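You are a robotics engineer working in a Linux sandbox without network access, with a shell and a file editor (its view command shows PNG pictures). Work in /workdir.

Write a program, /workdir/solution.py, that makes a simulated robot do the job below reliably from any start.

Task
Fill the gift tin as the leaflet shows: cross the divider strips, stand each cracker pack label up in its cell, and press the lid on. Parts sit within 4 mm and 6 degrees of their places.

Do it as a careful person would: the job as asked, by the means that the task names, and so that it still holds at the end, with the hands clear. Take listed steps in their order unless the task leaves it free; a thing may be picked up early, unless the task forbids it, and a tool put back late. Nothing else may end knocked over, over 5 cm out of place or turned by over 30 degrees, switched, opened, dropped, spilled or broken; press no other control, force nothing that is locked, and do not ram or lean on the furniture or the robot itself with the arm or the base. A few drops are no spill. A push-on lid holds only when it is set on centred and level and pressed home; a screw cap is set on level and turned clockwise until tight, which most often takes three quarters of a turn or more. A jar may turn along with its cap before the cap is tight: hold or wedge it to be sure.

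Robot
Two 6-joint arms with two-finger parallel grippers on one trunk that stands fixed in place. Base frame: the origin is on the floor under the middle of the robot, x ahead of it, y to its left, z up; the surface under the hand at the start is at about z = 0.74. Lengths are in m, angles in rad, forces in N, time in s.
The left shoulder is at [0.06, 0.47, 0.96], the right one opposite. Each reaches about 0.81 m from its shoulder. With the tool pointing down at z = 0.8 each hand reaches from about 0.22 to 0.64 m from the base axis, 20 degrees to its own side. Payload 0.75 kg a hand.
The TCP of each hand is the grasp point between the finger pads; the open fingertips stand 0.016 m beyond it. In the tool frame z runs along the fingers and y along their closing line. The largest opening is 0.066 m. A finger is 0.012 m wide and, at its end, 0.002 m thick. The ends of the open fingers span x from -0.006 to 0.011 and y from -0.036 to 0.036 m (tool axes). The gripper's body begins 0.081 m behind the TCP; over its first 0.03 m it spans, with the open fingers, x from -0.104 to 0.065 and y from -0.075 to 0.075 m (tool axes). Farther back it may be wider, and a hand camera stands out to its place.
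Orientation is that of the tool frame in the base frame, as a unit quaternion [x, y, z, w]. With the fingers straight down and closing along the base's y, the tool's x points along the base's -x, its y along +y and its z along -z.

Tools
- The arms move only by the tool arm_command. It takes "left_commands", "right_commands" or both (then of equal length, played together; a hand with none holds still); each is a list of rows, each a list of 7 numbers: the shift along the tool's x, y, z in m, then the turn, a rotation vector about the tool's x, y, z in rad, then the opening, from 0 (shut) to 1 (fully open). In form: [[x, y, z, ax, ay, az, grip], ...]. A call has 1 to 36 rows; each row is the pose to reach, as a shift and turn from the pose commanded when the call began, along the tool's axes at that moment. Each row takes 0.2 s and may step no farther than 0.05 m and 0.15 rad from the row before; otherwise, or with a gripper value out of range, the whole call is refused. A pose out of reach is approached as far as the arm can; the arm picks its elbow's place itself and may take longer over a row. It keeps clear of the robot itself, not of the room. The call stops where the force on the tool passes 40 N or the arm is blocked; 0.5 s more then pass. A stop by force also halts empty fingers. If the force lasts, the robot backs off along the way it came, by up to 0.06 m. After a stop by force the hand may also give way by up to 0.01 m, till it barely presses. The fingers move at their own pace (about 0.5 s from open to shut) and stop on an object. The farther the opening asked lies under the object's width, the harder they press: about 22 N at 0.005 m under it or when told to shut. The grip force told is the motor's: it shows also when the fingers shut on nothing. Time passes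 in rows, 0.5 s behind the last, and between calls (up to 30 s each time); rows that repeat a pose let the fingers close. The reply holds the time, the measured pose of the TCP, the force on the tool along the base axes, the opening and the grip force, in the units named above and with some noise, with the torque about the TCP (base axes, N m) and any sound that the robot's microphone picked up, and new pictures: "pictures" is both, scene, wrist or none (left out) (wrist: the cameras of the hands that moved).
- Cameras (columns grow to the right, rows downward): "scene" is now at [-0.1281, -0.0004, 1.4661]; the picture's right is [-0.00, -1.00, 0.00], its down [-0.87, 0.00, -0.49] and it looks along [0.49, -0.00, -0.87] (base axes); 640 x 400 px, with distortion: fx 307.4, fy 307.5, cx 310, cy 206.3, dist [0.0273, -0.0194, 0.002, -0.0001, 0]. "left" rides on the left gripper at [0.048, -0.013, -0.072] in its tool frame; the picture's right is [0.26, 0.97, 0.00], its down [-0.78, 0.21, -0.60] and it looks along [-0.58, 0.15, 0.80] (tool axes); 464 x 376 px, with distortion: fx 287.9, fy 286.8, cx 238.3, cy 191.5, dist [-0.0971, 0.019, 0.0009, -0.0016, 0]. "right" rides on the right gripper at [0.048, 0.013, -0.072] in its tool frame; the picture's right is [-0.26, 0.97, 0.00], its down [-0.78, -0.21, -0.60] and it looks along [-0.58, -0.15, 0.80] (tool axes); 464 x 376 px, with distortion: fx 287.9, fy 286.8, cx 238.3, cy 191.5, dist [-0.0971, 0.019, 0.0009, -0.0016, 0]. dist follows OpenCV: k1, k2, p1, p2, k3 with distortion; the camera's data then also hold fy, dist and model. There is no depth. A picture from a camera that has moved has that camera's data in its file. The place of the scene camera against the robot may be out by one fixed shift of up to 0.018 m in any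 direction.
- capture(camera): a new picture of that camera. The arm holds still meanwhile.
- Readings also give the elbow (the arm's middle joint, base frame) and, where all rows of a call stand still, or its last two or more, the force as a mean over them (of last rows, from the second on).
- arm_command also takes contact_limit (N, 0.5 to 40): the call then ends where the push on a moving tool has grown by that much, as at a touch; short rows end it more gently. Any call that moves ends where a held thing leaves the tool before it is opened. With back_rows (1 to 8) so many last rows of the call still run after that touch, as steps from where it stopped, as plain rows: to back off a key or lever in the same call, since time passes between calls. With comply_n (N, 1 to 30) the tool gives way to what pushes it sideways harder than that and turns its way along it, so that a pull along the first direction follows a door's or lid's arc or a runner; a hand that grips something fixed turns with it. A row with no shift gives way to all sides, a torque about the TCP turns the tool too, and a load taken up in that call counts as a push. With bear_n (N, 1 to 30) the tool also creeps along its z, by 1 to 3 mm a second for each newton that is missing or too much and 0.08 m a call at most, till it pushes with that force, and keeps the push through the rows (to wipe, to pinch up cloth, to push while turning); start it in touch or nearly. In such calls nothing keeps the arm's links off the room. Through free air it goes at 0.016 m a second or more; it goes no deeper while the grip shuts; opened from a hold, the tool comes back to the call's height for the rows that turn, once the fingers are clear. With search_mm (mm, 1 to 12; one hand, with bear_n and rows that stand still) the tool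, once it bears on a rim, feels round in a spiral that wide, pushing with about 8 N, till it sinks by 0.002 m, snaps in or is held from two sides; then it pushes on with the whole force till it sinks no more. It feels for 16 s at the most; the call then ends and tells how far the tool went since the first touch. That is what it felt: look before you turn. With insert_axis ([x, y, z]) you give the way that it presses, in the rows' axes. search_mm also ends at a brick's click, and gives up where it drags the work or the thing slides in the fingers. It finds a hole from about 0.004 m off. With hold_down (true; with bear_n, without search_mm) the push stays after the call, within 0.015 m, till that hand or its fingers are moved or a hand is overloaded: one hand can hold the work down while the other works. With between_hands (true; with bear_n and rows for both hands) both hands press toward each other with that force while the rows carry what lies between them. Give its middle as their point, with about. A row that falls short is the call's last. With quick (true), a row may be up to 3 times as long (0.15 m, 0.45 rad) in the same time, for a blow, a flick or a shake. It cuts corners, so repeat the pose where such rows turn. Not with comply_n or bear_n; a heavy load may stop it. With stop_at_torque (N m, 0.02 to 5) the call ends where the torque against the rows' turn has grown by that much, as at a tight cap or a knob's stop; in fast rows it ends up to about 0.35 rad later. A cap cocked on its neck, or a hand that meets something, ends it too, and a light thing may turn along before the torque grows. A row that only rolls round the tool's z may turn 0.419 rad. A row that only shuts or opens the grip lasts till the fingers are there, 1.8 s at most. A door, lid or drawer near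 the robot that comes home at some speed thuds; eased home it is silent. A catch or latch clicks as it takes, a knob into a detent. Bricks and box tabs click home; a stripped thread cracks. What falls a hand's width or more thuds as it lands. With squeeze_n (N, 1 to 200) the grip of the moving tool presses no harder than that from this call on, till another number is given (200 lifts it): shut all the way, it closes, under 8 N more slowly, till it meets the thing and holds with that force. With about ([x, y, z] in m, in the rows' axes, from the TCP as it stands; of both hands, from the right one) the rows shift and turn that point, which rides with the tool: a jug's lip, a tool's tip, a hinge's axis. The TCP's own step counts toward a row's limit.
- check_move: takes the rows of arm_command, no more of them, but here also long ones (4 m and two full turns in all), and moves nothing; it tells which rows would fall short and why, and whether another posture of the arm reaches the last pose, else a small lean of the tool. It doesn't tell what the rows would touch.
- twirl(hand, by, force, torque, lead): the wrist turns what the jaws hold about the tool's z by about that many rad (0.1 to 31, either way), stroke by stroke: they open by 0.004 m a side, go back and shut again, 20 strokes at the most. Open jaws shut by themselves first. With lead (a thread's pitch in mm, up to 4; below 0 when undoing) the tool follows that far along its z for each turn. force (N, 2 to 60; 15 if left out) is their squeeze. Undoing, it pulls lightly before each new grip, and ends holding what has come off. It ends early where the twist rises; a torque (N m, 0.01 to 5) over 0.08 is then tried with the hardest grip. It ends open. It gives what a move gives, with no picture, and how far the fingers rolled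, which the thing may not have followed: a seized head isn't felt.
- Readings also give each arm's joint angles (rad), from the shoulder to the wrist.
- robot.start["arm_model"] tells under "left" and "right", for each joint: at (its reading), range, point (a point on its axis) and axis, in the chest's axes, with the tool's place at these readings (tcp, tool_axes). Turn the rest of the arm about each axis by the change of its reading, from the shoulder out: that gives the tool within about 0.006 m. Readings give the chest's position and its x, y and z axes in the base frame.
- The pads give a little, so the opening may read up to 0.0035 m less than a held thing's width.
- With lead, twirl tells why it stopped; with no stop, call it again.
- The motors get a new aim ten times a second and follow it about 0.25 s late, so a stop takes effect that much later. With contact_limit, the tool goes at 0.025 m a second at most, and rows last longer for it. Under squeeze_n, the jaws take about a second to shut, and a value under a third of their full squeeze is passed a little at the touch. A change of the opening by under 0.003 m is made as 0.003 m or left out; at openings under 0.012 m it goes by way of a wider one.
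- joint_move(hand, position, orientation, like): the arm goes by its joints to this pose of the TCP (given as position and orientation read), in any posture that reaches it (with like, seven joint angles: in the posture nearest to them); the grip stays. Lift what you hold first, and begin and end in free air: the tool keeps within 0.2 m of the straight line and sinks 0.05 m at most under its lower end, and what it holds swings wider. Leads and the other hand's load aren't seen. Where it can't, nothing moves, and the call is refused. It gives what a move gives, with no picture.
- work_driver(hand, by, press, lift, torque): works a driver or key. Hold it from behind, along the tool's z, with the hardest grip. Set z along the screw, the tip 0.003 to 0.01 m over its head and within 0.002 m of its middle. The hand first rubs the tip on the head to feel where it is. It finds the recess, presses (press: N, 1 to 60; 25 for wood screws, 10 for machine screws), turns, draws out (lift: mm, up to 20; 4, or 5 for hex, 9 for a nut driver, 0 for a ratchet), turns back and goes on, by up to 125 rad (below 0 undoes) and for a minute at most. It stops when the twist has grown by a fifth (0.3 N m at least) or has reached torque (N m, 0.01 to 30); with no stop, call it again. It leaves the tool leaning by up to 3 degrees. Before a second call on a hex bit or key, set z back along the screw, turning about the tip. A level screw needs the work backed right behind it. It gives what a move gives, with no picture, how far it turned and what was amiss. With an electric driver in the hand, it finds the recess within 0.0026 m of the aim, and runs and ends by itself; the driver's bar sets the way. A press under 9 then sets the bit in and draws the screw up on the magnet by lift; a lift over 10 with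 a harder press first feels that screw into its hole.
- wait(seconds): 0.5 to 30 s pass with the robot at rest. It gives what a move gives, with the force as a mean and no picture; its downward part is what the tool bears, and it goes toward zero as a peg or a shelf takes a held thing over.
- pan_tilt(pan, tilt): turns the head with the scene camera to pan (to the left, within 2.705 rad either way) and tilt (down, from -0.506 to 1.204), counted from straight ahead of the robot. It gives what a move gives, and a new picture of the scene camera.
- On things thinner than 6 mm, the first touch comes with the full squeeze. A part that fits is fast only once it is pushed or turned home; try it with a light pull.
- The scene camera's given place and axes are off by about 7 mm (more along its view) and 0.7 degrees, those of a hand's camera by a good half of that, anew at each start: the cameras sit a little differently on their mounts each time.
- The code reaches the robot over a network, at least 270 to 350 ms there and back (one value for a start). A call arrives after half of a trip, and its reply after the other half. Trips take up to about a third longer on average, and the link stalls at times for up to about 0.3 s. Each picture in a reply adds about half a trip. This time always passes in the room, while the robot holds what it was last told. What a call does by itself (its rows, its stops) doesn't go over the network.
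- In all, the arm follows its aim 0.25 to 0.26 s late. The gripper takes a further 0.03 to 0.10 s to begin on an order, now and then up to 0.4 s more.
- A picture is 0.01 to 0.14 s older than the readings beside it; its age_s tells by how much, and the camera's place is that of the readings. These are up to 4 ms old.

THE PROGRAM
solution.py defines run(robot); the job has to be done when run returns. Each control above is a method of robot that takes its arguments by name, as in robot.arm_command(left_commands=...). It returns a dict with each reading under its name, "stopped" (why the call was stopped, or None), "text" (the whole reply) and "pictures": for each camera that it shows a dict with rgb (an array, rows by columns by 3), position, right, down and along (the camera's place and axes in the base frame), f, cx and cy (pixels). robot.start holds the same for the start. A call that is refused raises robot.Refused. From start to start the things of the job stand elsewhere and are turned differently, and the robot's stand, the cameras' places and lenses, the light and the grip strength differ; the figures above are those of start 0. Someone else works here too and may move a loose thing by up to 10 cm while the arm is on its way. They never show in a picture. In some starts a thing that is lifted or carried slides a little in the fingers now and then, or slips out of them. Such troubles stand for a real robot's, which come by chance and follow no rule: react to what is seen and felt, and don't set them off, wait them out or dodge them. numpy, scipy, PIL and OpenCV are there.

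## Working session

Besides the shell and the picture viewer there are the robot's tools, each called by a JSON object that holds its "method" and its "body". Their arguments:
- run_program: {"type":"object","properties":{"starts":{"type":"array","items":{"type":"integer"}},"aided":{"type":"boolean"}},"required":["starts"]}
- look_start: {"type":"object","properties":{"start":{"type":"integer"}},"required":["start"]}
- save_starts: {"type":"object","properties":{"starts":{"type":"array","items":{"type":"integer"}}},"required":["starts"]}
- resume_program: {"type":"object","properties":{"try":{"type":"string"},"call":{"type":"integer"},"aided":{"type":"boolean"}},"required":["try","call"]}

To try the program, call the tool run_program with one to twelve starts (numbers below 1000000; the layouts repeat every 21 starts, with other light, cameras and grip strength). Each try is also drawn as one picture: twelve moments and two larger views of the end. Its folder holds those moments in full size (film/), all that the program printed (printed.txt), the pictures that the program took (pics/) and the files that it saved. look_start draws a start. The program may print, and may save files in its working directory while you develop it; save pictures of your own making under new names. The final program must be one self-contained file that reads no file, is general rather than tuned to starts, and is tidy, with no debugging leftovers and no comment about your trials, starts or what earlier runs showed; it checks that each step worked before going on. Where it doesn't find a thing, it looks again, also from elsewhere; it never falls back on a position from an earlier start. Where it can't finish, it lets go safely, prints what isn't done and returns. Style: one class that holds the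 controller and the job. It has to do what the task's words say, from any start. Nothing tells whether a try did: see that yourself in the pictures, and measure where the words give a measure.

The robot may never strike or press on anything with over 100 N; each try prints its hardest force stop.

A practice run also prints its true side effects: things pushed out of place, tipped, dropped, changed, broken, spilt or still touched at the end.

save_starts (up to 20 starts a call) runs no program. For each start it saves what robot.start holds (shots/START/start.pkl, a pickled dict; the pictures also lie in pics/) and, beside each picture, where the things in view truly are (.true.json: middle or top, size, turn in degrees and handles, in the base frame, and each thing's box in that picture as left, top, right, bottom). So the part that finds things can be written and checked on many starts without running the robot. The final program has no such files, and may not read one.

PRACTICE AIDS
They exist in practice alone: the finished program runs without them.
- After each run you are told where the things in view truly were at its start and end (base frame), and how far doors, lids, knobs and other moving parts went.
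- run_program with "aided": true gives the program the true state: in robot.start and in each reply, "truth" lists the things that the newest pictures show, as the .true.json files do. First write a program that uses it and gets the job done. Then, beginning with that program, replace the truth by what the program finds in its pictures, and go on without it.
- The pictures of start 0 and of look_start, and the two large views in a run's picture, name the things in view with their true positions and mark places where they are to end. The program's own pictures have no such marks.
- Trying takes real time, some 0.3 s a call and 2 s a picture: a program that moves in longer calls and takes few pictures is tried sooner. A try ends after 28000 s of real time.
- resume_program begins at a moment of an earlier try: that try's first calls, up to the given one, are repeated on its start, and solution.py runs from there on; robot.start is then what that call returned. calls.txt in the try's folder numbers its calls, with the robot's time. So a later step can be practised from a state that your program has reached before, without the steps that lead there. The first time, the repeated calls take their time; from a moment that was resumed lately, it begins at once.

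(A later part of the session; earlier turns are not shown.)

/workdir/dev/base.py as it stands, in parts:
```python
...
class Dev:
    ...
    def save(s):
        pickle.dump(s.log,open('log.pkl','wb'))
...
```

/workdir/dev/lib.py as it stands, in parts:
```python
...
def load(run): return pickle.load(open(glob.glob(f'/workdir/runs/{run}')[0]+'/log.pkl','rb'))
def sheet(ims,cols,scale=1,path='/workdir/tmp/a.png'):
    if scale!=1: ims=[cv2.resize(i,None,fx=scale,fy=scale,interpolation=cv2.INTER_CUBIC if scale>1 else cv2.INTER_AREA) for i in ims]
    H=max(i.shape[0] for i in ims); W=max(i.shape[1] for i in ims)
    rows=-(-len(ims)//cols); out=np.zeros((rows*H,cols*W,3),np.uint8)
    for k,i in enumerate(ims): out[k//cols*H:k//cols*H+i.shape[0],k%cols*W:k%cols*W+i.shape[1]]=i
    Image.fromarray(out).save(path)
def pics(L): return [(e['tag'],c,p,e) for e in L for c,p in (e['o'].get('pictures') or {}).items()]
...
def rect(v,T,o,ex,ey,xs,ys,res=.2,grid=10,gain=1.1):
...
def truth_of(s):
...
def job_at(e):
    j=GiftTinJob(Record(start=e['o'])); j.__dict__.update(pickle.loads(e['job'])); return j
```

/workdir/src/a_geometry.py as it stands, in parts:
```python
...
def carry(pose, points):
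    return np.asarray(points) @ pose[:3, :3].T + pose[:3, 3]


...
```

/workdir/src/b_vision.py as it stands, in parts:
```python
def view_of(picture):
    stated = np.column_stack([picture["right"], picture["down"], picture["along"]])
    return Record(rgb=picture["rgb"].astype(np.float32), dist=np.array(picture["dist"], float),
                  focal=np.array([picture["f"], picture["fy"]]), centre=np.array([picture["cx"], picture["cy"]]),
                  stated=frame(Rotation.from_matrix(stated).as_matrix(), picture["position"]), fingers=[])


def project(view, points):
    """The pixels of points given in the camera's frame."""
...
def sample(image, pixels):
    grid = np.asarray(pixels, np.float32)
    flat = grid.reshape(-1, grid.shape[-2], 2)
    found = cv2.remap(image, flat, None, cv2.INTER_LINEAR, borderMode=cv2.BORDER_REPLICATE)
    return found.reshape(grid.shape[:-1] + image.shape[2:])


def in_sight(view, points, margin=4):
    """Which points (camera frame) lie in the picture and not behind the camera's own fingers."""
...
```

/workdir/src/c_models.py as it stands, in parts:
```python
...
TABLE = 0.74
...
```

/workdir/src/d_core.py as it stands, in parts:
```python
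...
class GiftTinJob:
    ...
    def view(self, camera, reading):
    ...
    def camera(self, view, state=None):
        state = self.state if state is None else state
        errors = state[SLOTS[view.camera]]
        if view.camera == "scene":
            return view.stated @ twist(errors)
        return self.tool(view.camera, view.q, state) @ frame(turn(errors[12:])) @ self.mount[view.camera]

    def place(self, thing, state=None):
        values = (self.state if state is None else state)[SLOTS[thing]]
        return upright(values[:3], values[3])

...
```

View /workdir/tmp/a.png

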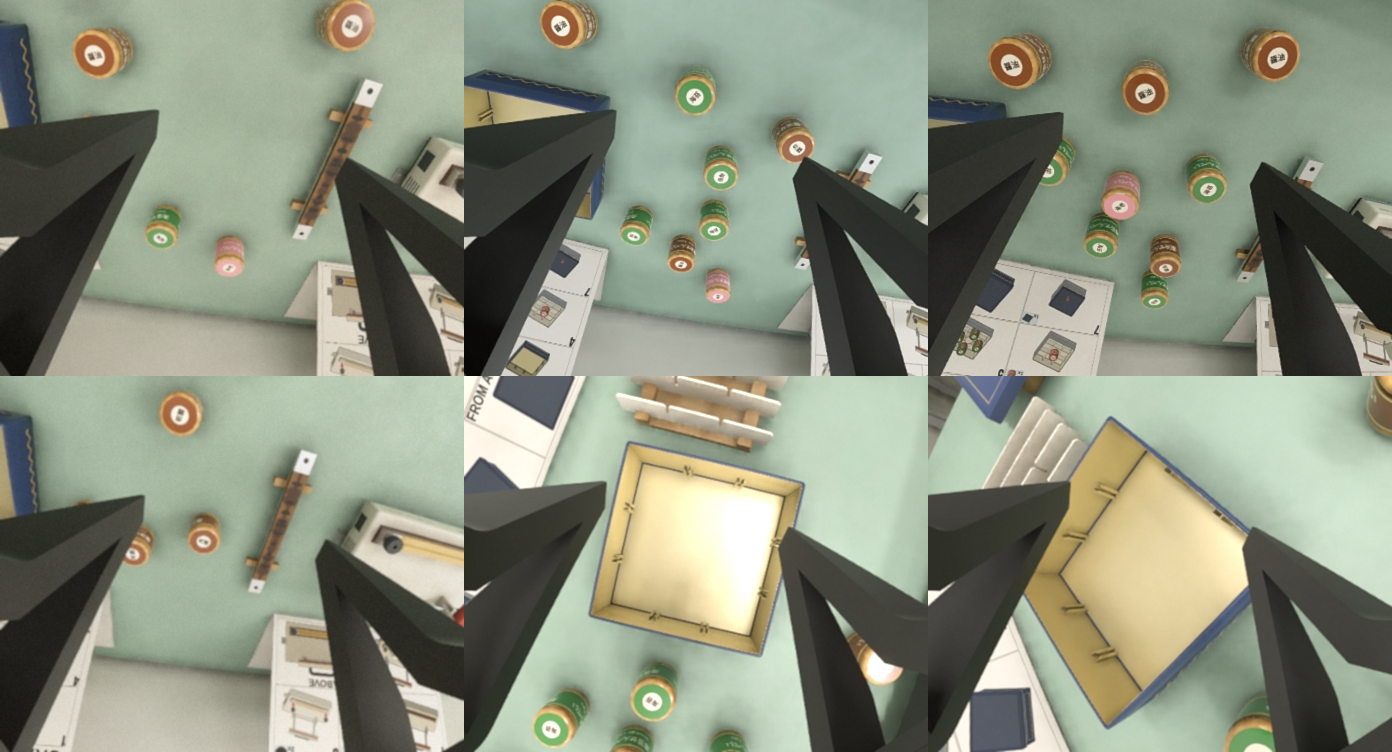

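```bash
cd /workdir && cat > tmp/p2.py <<'E'
exec(open('dev/lib.py').read())
P=pics(load('017_start5')); print([(i,p[0],p[1]) for i,p in enumerate(P)])
im=P[3][2]['rgb']; a=cv2.resize(im[20:260,20:560],None,fx=2.6,fy=2.6,interpolation=cv2.INTER_CUBIC)
P=pics(load('011_start13'))
b=cv2.resize(P[5][2]['rgb'][275:376,50:250],None,fx=3.5,fy=3.5,interpolation=cv2.INTER_CUBIC)
o=pickle.load(open(f'shots/8/start.pkl','rb')); c=cv2.resize(o['pictures']['left']['rgb'][130:231,120:320],None,fx=3.5,fy=3.5,interpolation=cv2.INTER_CUBIC)
d=np.hstack([b,c]); Image.fromarray(np.vstack([a[:,:1400],d])).save('tmp/a.png')
E
python3 tmp/p2.py
```

```text
[(0, 'start', 'scene'), (1, 'start', 'right'), (2, 'start', 'left'), (3, '', 'scene'), (4, '', 'left'), (5, '', 'left'), (6, '', 'right'), (7, '', 'right'), (8, 'lid', 'right'), (9, 'pre', 'right'), (10, 'up', 'scene'), (11, 'over', 'left'), (12, 'over', 'left'), (13, 'over', 'left'), (14, 'over', 'left'), (15, 'release', 'left'), (16, 'press', 'left'), (17, 'press', 'left'), (18, 'press', 'left'), (19, 'press', 'left')]
```

View /workdir/tmp/a.png

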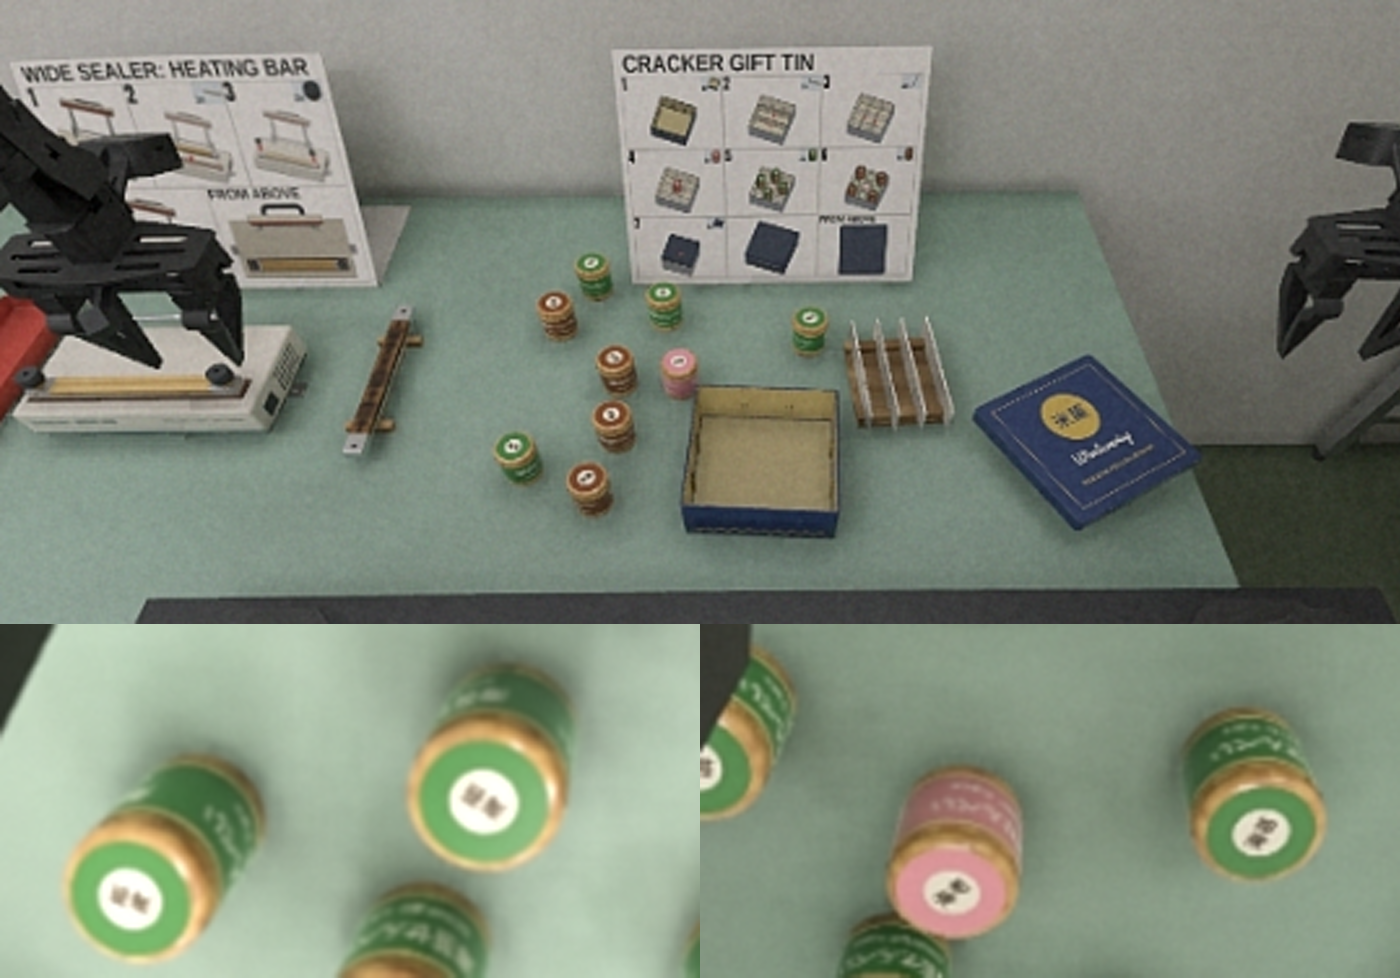

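```bash
cd /workdir && cat > tmp/p3.py <<'E'
exec(open('dev/lib.py').read())
def plane(v,T,z,xs,ys,res):
    x=np.arange(*xs,res); y=np.arange(*ys,res); P=np.stack([*np.meshgrid(x,y,indexing='ij'),np.full((len(x),len(y)),z)],-1)
    return sample(v.rgb,project(v,carry(inv(T),P))),P
ims=[]; out={}
for s in range(40):
    o=pickle.load(open(f'shots/{s}/start.pkl','rb')); v=view_of(o['pictures']['scene']); T=v.stated
    im,_=plane(v,T,TABLE,(.25,.7),(-.55,.55),.005); px=im.reshape(-1,3); m=(px[:,1]>px[:,0]*1.04)&(px[:,1]>70); tab=np.median(px[m],0)
    out.setdefault('table',[]).append(tab)
    tr=json.load(open(f'shots/{s}/pics/000_scene.true.json'))['things']; tiles=[]
    for t in tr:
        if 'pack' in t['name']:
            c=t['centre']; im,P=plane(v,T,.794,(c[0]-.05,c[0]+.05),(c[1]-.05,c[1]+.05),.001); tiles.append(np.clip(im/tab*[120,150,130],0,255).astype(np.uint8)[::-1,::-1])
    ims+=(tiles+[tiles[0]*0]*7)[:7]
print(np.array(out['table']).round().astype(int).tolist())
sheet(ims[:7*20],14)
E
python3 tmp/p3.py
```

```text
[[171, 189, 166], [149, 169, 154], [136, 152, 131], [132, 141, 122], [143, 157, 142], [115, 132, 120], [142, 157, 133], [140, 157, 143], [127, 140, 117], [133, 148, 127], [148, 163, 145], [134, 148, 131], [152, 166, 141], [161, 180, 158], [130, 150, 139], [111, 130, 123], [157, 175, 155], [150, 161, 139], [125, 143, 131], [131, 145, 129], [126, 143, 129], [143, 162, 152], [140, 157, 139], [127, 142, 125], [149, 165, 141], [157, 165, 150], [137, 151, 136], [159, 175, 157], [145, 168, 154], [131, 151, 134], [143, 166, 151], [107, 127, 113], [177, 189, 162], [147, 162, 140], [147, 160, 140], [127, 147, 133], [160, 188, 175], [142, 165, 152], [121, 140, 128], [129, 145, 125]]
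```

View /workdir/tmp/a.png

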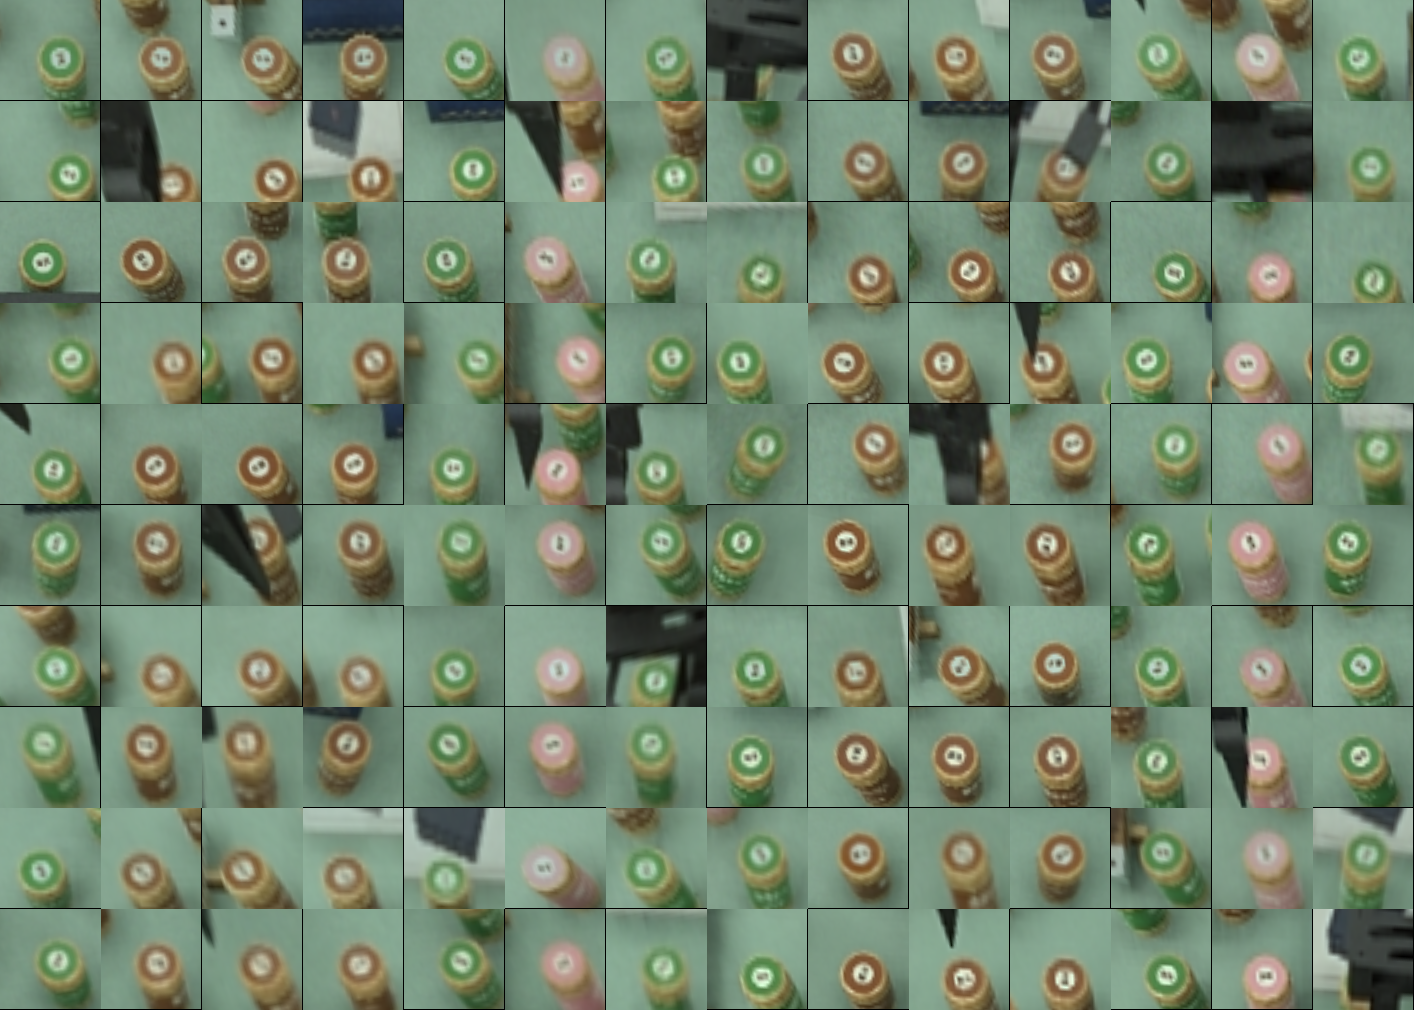

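```bash
cd /workdir && cat > tmp/p4.py <<'E'
exec(open('dev/lib.py').read())
def plane(v,T,z,xs,ys,res):
    x=np.arange(*xs,res); y=np.arange(*ys,res); P=np.stack([*np.meshgrid(x,y,indexing='ij'),np.full((len(x),len(y)),z)],-1)
    return sample(v.rgb,project(v,carry(inv(T),P))),P
COL={'shr':[1.45,1.0,1.25],'sea':[.6,1.0,.55],'soy':[1.15,.55,.4]}
def templ(k,res):
    g=np.arange(-24,24.01,res*1000); r=np.hypot(*np.meshgrid(g,g))[...,None]
    t=np.where(r<9.5,np.array([1.5,1.3,1.4]),np.where(r<20,np.array(COL[k]),np.array([1.5,1.05,.7]))).astype(np.float32)
    return cv2.GaussianBlur(t,(0,0),1/res/1000),(r[...,0]<23).astype(np.float32)
prof={}
for s in range(40):
  o=pickle.load(open(f'shots/{s}/start.pkl','rb'))
  for cam in ('left','scene'):
    v=view_of(o['pictures'][cam]); T=v.stated
    px=v.rgb.reshape(-1,3); m=(px[:,1]>px[:,0]*1.06)&(px[:,1]>90)&(px[:,2]>px[:,1]*.8); tab=np.median(px[m],0)
    for t in json.load(open(f'shots/{s}/pics/000_{cam}.true.json'))['things']:
        if 'pack' in t['name']:
            c=t['centre']; k=t['name'][:3]; im,P=plane(v,T,.794,(c[0]-.07,c[0]+.07),(c[1]-.07,c[1]+.07),.001); im=(im/tab).astype(np.float32)
            tp,mk=templ(k,.001); R=cv2.matchTemplate(im,tp,cv2.TM_CCOEFF_NORMED,mask=mk); R=np.nan_to_num(R,0,0,0); i,j=np.unravel_index(R.argmax(),R.shape)
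            if R.max()>(.75 if cam=='left' else .6):
                g=np.hypot(*np.meshgrid(np.arange(im.shape[0])-i-24,np.arange(im.shape[1])-j-24,indexing='ij'))
                prof.setdefault((cam,k),[]).append([np.median(im[np.abs(g-r)<.6],0) for r in range(30)])
for k,p in sorted(prof.items()):
    p=np.array(p); print(k,len(p)); print(np.median(p,0).T[:,::1 if k[0]=='left' else 2].round(2))
E
python3 tmp/p4.py
```

```text
('left', 'sea') 78
[[1.26 1.22 1.15 1.11 1.21 1.36 1.49 1.54 1.5  1.41 1.2  0.9  0.73 0.68 0.67 0.67 0.68 0.7  0.77 0.88 1.05 1.19 1.22 1.16 1.08 1.02 0.98 0.97 0.95 0.94]
 [1.06 1.02 0.97 0.94 1.03 1.17 1.31 1.36 1.37 1.32 1.19 1.01 0.91 0.9  0.9  0.9  0.9  0.89 0.89 0.91 0.97 1.   0.99 0.97 0.94 0.92 0.92 0.91 0.91 0.92]
 [1.07 1.04 0.98 0.95 1.05 1.2  1.37 1.41 1.38 1.3  1.11 0.82 0.67 0.63 0.62 0.61 0.6  0.6  0.61 0.65 0.72 0.8  0.82 0.83 0.83 0.86 0.89 0.9  0.9  0.91]]
('left', 'soy') 87
[[1.33 1.28 1.22 1.12 1.19 1.34 1.5  1.57 1.58 1.52 1.36 1.12 1.03 1.02 1.03 1.03 1.03 1.02 1.03 1.09 1.21 1.29 1.28 1.19 1.08 1.01 0.98 0.96 0.95 0.95]
 [1.12 1.09 1.02 0.95 1.01 1.14 1.28 1.34 1.34 1.25 1.04 0.77 0.63 0.6  0.6  0.6  0.59 0.6  0.62 0.69 0.83 0.95 0.96 0.95 0.93 0.9  0.9  0.91 0.91 0.91]
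 [1.15 1.11 1.04 0.96 1.03 1.17 1.34 1.4  1.38 1.29 1.02 0.7  0.53 0.48 0.46 0.46 0.46 0.46 0.46 0.52 0.66 0.77 0.81 0.81 0.82 0.86 0.88 0.9  0.9  0.91]]
('scene', 'sea') 143
[[1.19 1.22 1.32 1.43 1.38 1.16 0.88 0.75 0.77 0.88 1.06 1.14 1.1  1.05 1.01]
 [1.03 1.07 1.17 1.32 1.34 1.18 0.98 0.89 0.88 0.92 1.   1.03 0.99 0.96 0.94]
 [1.03 1.06 1.16 1.29 1.28 1.04 0.77 0.62 0.6  0.66 0.79 0.88 0.88 0.88 0.91]]
('scene', 'shr') 6
[[1.24 1.26 1.41 1.57 1.63 1.6  1.56 1.55 1.55 1.53 1.45 1.34 1.19 1.12 1.09]
 [1.02 1.05 1.16 1.28 1.3  1.24 1.14 1.1  1.1  1.1  1.09 1.04 1.01 1.   1.  ]
 [1.06 1.09 1.24 1.39 1.43 1.37 1.29 1.24 1.2  1.16 1.1  1.01 0.97 0.97 1.  ]]
('scene', 'soy') 141
[[1.28 1.29 1.36 1.53 1.56 1.37 1.12 1.02 1.02 1.08 1.21 1.25 1.17 1.09 1.05]
 [1.06 1.07 1.12 1.24 1.23 1.01 0.74 0.61 0.61 0.7  0.87 0.97 0.98 0.96 0.97]
 [1.07 1.08 1.13 1.26 1.24 0.96 0.63 0.47 0.45 0.54 0.73 0.86 0.9  0.92 0.95]]
```

```bash
cd /workdir && cat > src/c_survey.py <<'E'


# Colours as multiples of the table's.
FLAVOURS = {"shrimp": (1.55, 1.08, 1.2), "seaweed": (0.67, 0.9, 0.61), "soy": (1.03, 0.6, 0.46)}
PRINT, LABEL, CRACKER = (1.22, 1.03, 1.05), (1.58, 1.37, 1.42), (1.35, 1.0, 0.76)
SHADES = {"table": (1, 1, 1), "navy": (0.27, 0.33, 0.6), "gold": (1.2, 0.95, 0.68), "card": (1.25, 1.08, 1.15),
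          "wood": (0.85, 0.55, 0.38), "dark": (0.35, 0.3, 0.33)}


def tints(view):
    """The picture in multiples of the table's colour."""
    pixels = view.rgb[::3, ::3].reshape(-1, 3)
    red, green, blue = pixels.T
    table = pixels[(green > 1.04 * red) & (green < 1.35 * red) & (blue > 0.8 * green) & (blue < green) & (green > 70)]
    return view.rgb / (np.median(table, 0) if len(table) > 300 else np.array([140, 157, 140])).astype(np.float32)


def level_grid(centre, half, cell, height):
    steps = [np.arange(-round(extent / cell), round(extent / cell) + 1) * cell for extent in np.broadcast_to(half, 2)]
    x, y = np.meshgrid(centre[0] + steps[0], centre[1] + steps[1], indexing="ij")
    return np.stack([x, y, np.full_like(x, height)], -1)


def peaks(scores, grid, least, apart):
    """The highest places of a map, best first, each at least `apart` from those before it."""
    scores, found = scores.copy(), []
    while scores.max() > least and len(found) < 12:
        best = np.unravel_index(scores.argmax(), scores.shape)
        found.append((float(scores[best]), best))
        scores[norm(grid - grid[best], axis=-1) < apart] = -np.inf
    return found


def label_scores(image, flavour, cell, blur):
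    """How much each place of a top-down picture looks like the middle of a pack's top."""
    steps = np.arange(-0.03, 0.0301, cell)
    radius = np.hypot(*np.meshgrid(steps, steps))
    rings = np.array([PRINT, LABEL, FLAVOURS[flavour], CRACKER, (1, 1, 1)], np.float32)
    pattern = cv2.GaussianBlur(rings[np.digitize(radius, [0.0048, 0.0105, 0.0198, 0.0235])], (0, 0), blur / cell)
    mask = (radius < 0.0225).astype(np.float32) / np.sum(radius < 0.0225)
    colour = (pattern * mask[..., None]).sum((0, 1))
    pattern = pattern - colour
    mean = cv2.filter2D(image, -1, mask)
    variance = (cv2.filter2D(image ** 2, -1, mask) - mean ** 2).sum(2)
    match = sum(cv2.filter2D(image[..., c], -1, pattern[..., c] * mask) for c in range(3))
    match /= np.sqrt(np.maximum(variance, 0.01) * (pattern ** 2 * mask[..., None]).sum())
    hue = norm(mean / np.maximum(mean.mean(2, keepdims=True), 0.1) - colour / colour.mean(), axis=2)
    return match - 2 * np.maximum(hue - 0.06, 0)


def find_packs(view, camera, centre, half, height, least=0.55):
    """The packs whose tops lie at this height, within `half` of `centre`, best first."""
    cell, blur = (0.0015, 0.002) if view.camera == "scene" else (0.001, 0.001)
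    grid = level_grid(centre, np.add(half, 0.025), cell, height)
    points = carry(inv(camera), grid)
    image = sample(tints(view), project(view, points))
    scores = np.array([label_scores(image, flavour, cell, blur) for flavour in FLAVOURS])
    best = np.where(in_sight(view, points, 0) & np.all(np.abs(grid - centre)[..., :2] <= half, -1), scores.max(0), -1)
    return [Record(flavour=list(FLAVOURS)[scores[:, i, j].argmax()], top=grid[i, j], score=score)
            for score, (i, j) in peaks(best, grid, least, 0.042)]
E
cat > tmp/p5.py <<'E'
exec(open('dev/lib.py').read()); import time
for s in range(40):
    o=pickle.load(open(f'shots/{s}/start.pkl','rb')); v=view_of(o['pictures']['scene']); v.camera='scene'; t0=time.time()
    F=find_packs(v,v.stated,np.array([.48,0,0]),np.array([.31,.58]),.794,.35); tr=[t for t in truth_of(s%21) if 'pack' in t['name']]
    off=np.median([min((f.top[:2]-t['centre'][:2] for t in tr),key=norm) for f in F[:5]],0)
    good=[];bad=[]
    for f in F:
        t=min(tr,key=lambda t:norm(f.top[:2]-off-t['centre'][:2]))
        if norm(f.top[:2]-off-t['centre'][:2])<.014 and t['name'].startswith(f.flavour): good.append(f'{f.flavour[:2]}{f.score:.2f}')
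        else: bad.append(f'{f.flavour[:2]}{f.score:.2f}@{f.top[0]:.2f},{f.top[1]:.2f}')
    print(s,len(good),good[-3:],'BAD',bad[:2])
print(time.time()-t0)
E
python3 tmp/p5.py
```

```text
0 9 ['so0.87', 'so0.85', 'sh0.84'] BAD ['sh0.40@0.38,0.47', 'se0.39@0.73,-0.16']
1 8 ['sh0.88', 'so0.88', 'so0.87'] BAD ['sh0.40@0.61,0.48', 'sh0.36@0.39,0.49']
2 9 ['se0.87', 'sh0.67', 'so0.64'] BAD ['so0.39@0.40,-0.17', 'sh0.37@0.36,0.46']
3 7 ['se0.92', 'so0.91', 'so0.64'] BAD ['sh0.51@0.69,0.23', 'sh0.43@0.38,0.38']
4 9 ['so0.86', 'so0.86', 'sh0.75'] BAD ['sh0.42@0.39,0.40', 'sh0.39@0.61,0.40']
5 9 ['so0.88', 'se0.87', 'sh0.83'] BAD ['so0.41@0.46,-0.17', 'sh0.39@0.37,0.46']
6 9 ['so0.90', 'se0.89', 'sh0.84'] BAD ['sh0.37@0.39,0.46', 'sh0.36@0.33,-0.20']
7 8 ['so0.89', 'so0.79', 'sh0.77'] BAD ['sh0.38@0.38,0.40', 'so0.36@0.47,-0.22']
8 8 ['so0.89', 'sh0.83', 'so0.62'] BAD ['sh0.43@0.38,0.38', 'sh0.43@0.72,0.54']
9 8 ['se0.86', 'sh0.81', 'so0.56'] BAD ['sh0.42@0.40,0.37', 'so0.39@0.49,-0.23']
10 9 ['se0.90', 'sh0.78', 'so0.53'] BAD ['sh0.41@0.40,0.38', 'sh0.38@0.33,-0.24']
11 9 ['so0.86', 'so0.85', 'sh0.72'] BAD ['sh0.40@0.45,0.35', 'sh0.38@0.53,-0.24']
12 9 ['so0.88', 'sh0.88', 'se0.74'] BAD ['se0.43@0.65,-0.14', 'sh0.41@0.38,0.52']
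13 9 ['so0.88', 'se0.87', 'sh0.78'] BAD ['so0.43@0.66,0.26', 'sh0.36@0.38,0.48']
14 9 ['so0.91', 'so0.90', 'sh0.83'] BAD ['sh0.45@0.41,-0.29', 'sh0.44@0.45,-0.22']
15 8 ['so0.86', 'so0.85', 'sh0.53'] BAD ['se0.50@0.56,0.33', 'sh0.42@0.44,0.44']
16 9 ['se0.85', 'so0.82', 'sh0.75'] BAD ['so0.37@0.40,-0.02', 'se0.35@0.45,-0.50']
17 9 ['se0.90', 'so0.88', 'sh0.86'] BAD ['so0.46@0.66,0.19', 'sh0.43@0.75,0.56']
18 9 ['se0.89', 'so0.88', 'sh0.85'] BAD ['so0.42@0.49,-0.17', 'so0.41@0.59,0.37']
19 6 ['so0.87', 'so0.87', 'sh0.77'] BAD ['so0.44@0.59,0.37', 'sh0.42@0.43,-0.23']
20 8 ['se0.85', 'sh0.77', 'se0.74'] BAD ['so0.41@0.37,-0.26', 'sh0.39@0.38,0.40']
21 8 ['so0.88', 'so0.87', 'so0.86'] BAD ['so0.38@0.48,-0.14', 'se0.36@0.78,0.53']
22 8 ['se0.91', 'se0.90', 'sh0.87'] BAD ['so0.40@0.52,-0.12', 'so0.39@0.47,-0.12']
23 7 ['se0.91', 'se0.91', 'se0.90'] BAD ['so0.39@0.41,-0.14', 'sh0.37@0.38,0.49']
24 6 ['se0.91', 'se0.89', 'se0.89'] BAD ['sh0.43@0.38,0.38', 'so0.40@0.32,-0.25']
25 8 ['se0.85', 'sh0.79', 'se0.57'] BAD ['sh0.39@0.39,0.40']
26 8 ['sh0.84', 'se0.65', 'so0.61'] BAD ['sh0.39@0.38,0.50', 'so0.37@0.42,-0.15']
27 9 ['so0.91', 'so0.89', 'sh0.88'] BAD ['sh0.42@0.33,-0.19', 'sh0.40@0.39,0.48']
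28 7 ['so0.88', 'se0.84', 'sh0.81'] BAD ['sh0.41@0.39,0.38', 'sh0.39@0.79,0.48']
29 8 ['se0.84', 'sh0.83', 'so0.51'] BAD ['so0.49@0.53,-0.23', 'sh0.39@0.37,0.38']
30 8 ['se0.87', 'sh0.84', 'so0.64'] BAD ['sh0.44@0.39,0.38', 'sh0.43@0.78,0.48']
31 9 ['sh0.79', 'se0.74', 'so0.37'] BAD ['sh0.41@0.37,-0.18', 'sh0.37@0.38,0.40']
32 9 ['so0.90', 'se0.89', 'sh0.80'] BAD ['se0.43@0.65,-0.26', 'sh0.41@0.42,0.33']
33 8 ['so0.87', 'sh0.87', 'so0.85'] BAD ['sh0.39@0.38,0.52']
34 9 ['so0.89', 'so0.88', 'sh0.83'] BAD ['so0.43@0.45,-0.15', 'se0.41@0.78,-0.19']
35 7 ['so0.88', 'sh0.87', 'se0.77'] BAD ['sh0.45@0.44,-0.24', 'sh0.44@0.39,-0.28']
36 9 ['so0.90', 'so0.89', 'sh0.85'] BAD ['sh0.41@0.78,0.57', 'so0.35@0.47,-0.18']
37 9 ['se0.88', 'so0.88', 'sh0.73'] BAD ['so0.35@0.34,-0.04']
38 9 ['se0.87', 'sh0.82', 'se0.59'] BAD ['so0.43@0.43,-0.23', 'sh0.39@0.37,0.36']
39 9 ['se0.91', 'se0.90', 'sh0.84'] BAD ['so0.41@0.60,0.37', 'sh0.41@0.73,0.57']
0.6216504573822021
```

```bash
cd /workdir && cat > tmp/p6.py <<'E'
exec(open('dev/lib.py').read())
P=pics(load('014_start5')); print([(i,p[0],p[1]) for i,p in enumerate(P)])
ims=[]
for i in (8,23):
    t,c,p,e=P[i]; j=job_at(e); v=j.view(c,e['o']); T=inv(j.camera(v))@j.place('rack'); ims+=[p['rgb'],rect(v,T,[0,0,8],X,Y,(-110,110),(-94,94),.5,20)]
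sheet(ims,4,.75)
C={}
for s in range(40):
    o=pickle.load(open(f'shots/{s}/start.pkl','rb')); v=view_of(o['pictures']['scene']); im=tints(v)
    for t in json.load(open(f'shots/{s}/pics/000_scene.true.json'))['things']:
        for n,z in (('gift',.8),('tin lid',.8)):
            if n in t['name']:
                g=level_grid(np.array(t['centre'])+[-.015,0,0],.055,.004,z); px=sample(im,project(v,carry(inv(v.stated),g))).reshape(-1,3); px=px[np.abs(px[:,0]-px[:,2])>.12]
                if len(px)>200: C.setdefault(n,[]).append(np.median(px,0))
for k,c in C.items(): print(k,np.percentile(c,[5,50,95],axis=0))
E
python3 tmp/p6.py
```

```text
[(0, 'start', 'scene'), (1, 'start', 'right'), (2, 'start', 'left'), (3, '', 'scene'), (4, '', 'left'), (5, '', 'left'), (6, '', 'right'), (7, '', 'right'), (8, 'rack0', 'right'), (9, 'hover0', 'left'), (10, 'hover0', 'right'), (11, 'hover0', 'left'), (12, 'hover0', 'right'), (13, 'rack1', 'right')]Traceback (most recent call last):
  File "/workdir/tmp/p6.py", line 5, in <module>
    t,c,p,e=P[i]; j=job_at(e); v=j.view(c,e['o']); T=inv(j.camera(v))@j.place('rack'); ims+=[p['rgb'],rect(v,T,[0,0,8],X,Y,(-110,110),(-94,94),.5,20)]
            ~^^^
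IndexError: list index out of range
```

View /workdir/tmp/a.png

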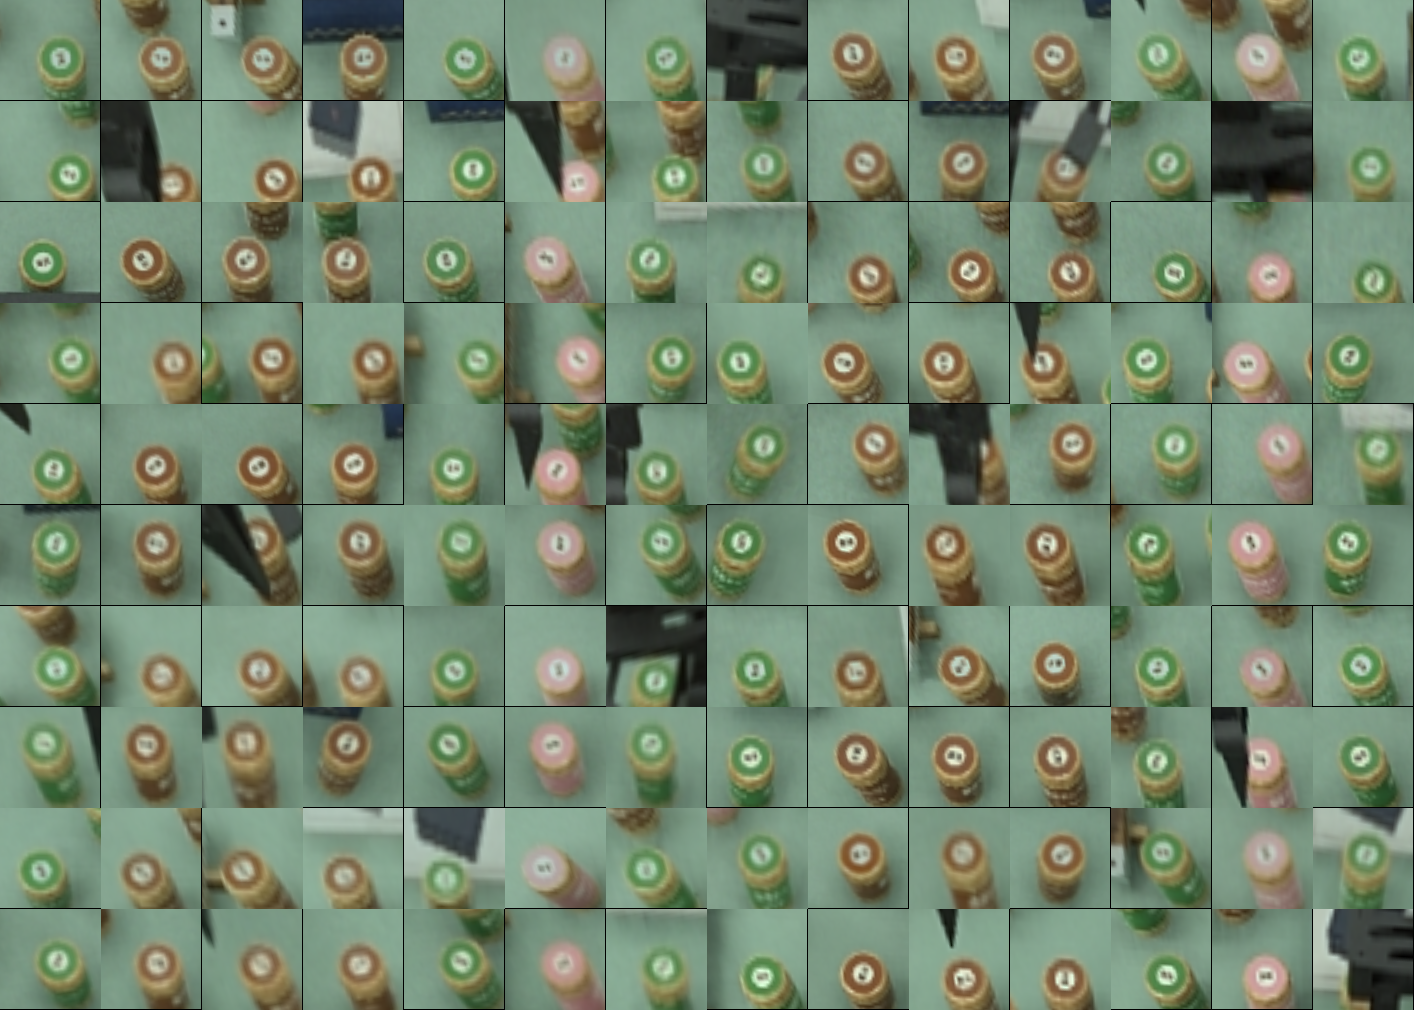

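```bash
cd /workdir && sed -i 's/(8,23)/(8,13)/' tmp/p6.py && python3 tmp/p6.py | tail -7
```

```text
[(0, 'start', 'scene'), (1, 'start', 'right'), (2, 'start', 'left'), (3, '', 'scene'), (4, '', 'left'), (5, '', 'left'), (6, '', 'right'), (7, '', 'right'), (8, 'rack0', 'right'), (9, 'hover0', 'left'), (10, 'hover0', 'right'), (11, 'hover0', 'left'), (12, 'hover0', 'right'), (13, 'rack1', 'right')]
gift [[1.07 0.87 0.69]
 [1.16 0.94 0.78]
 [1.26 1.02 0.85]]
tin lid [[0.43 0.44 0.69]
 [0.53 0.52 0.75]
 [0.64 0.62 0.85]]
```

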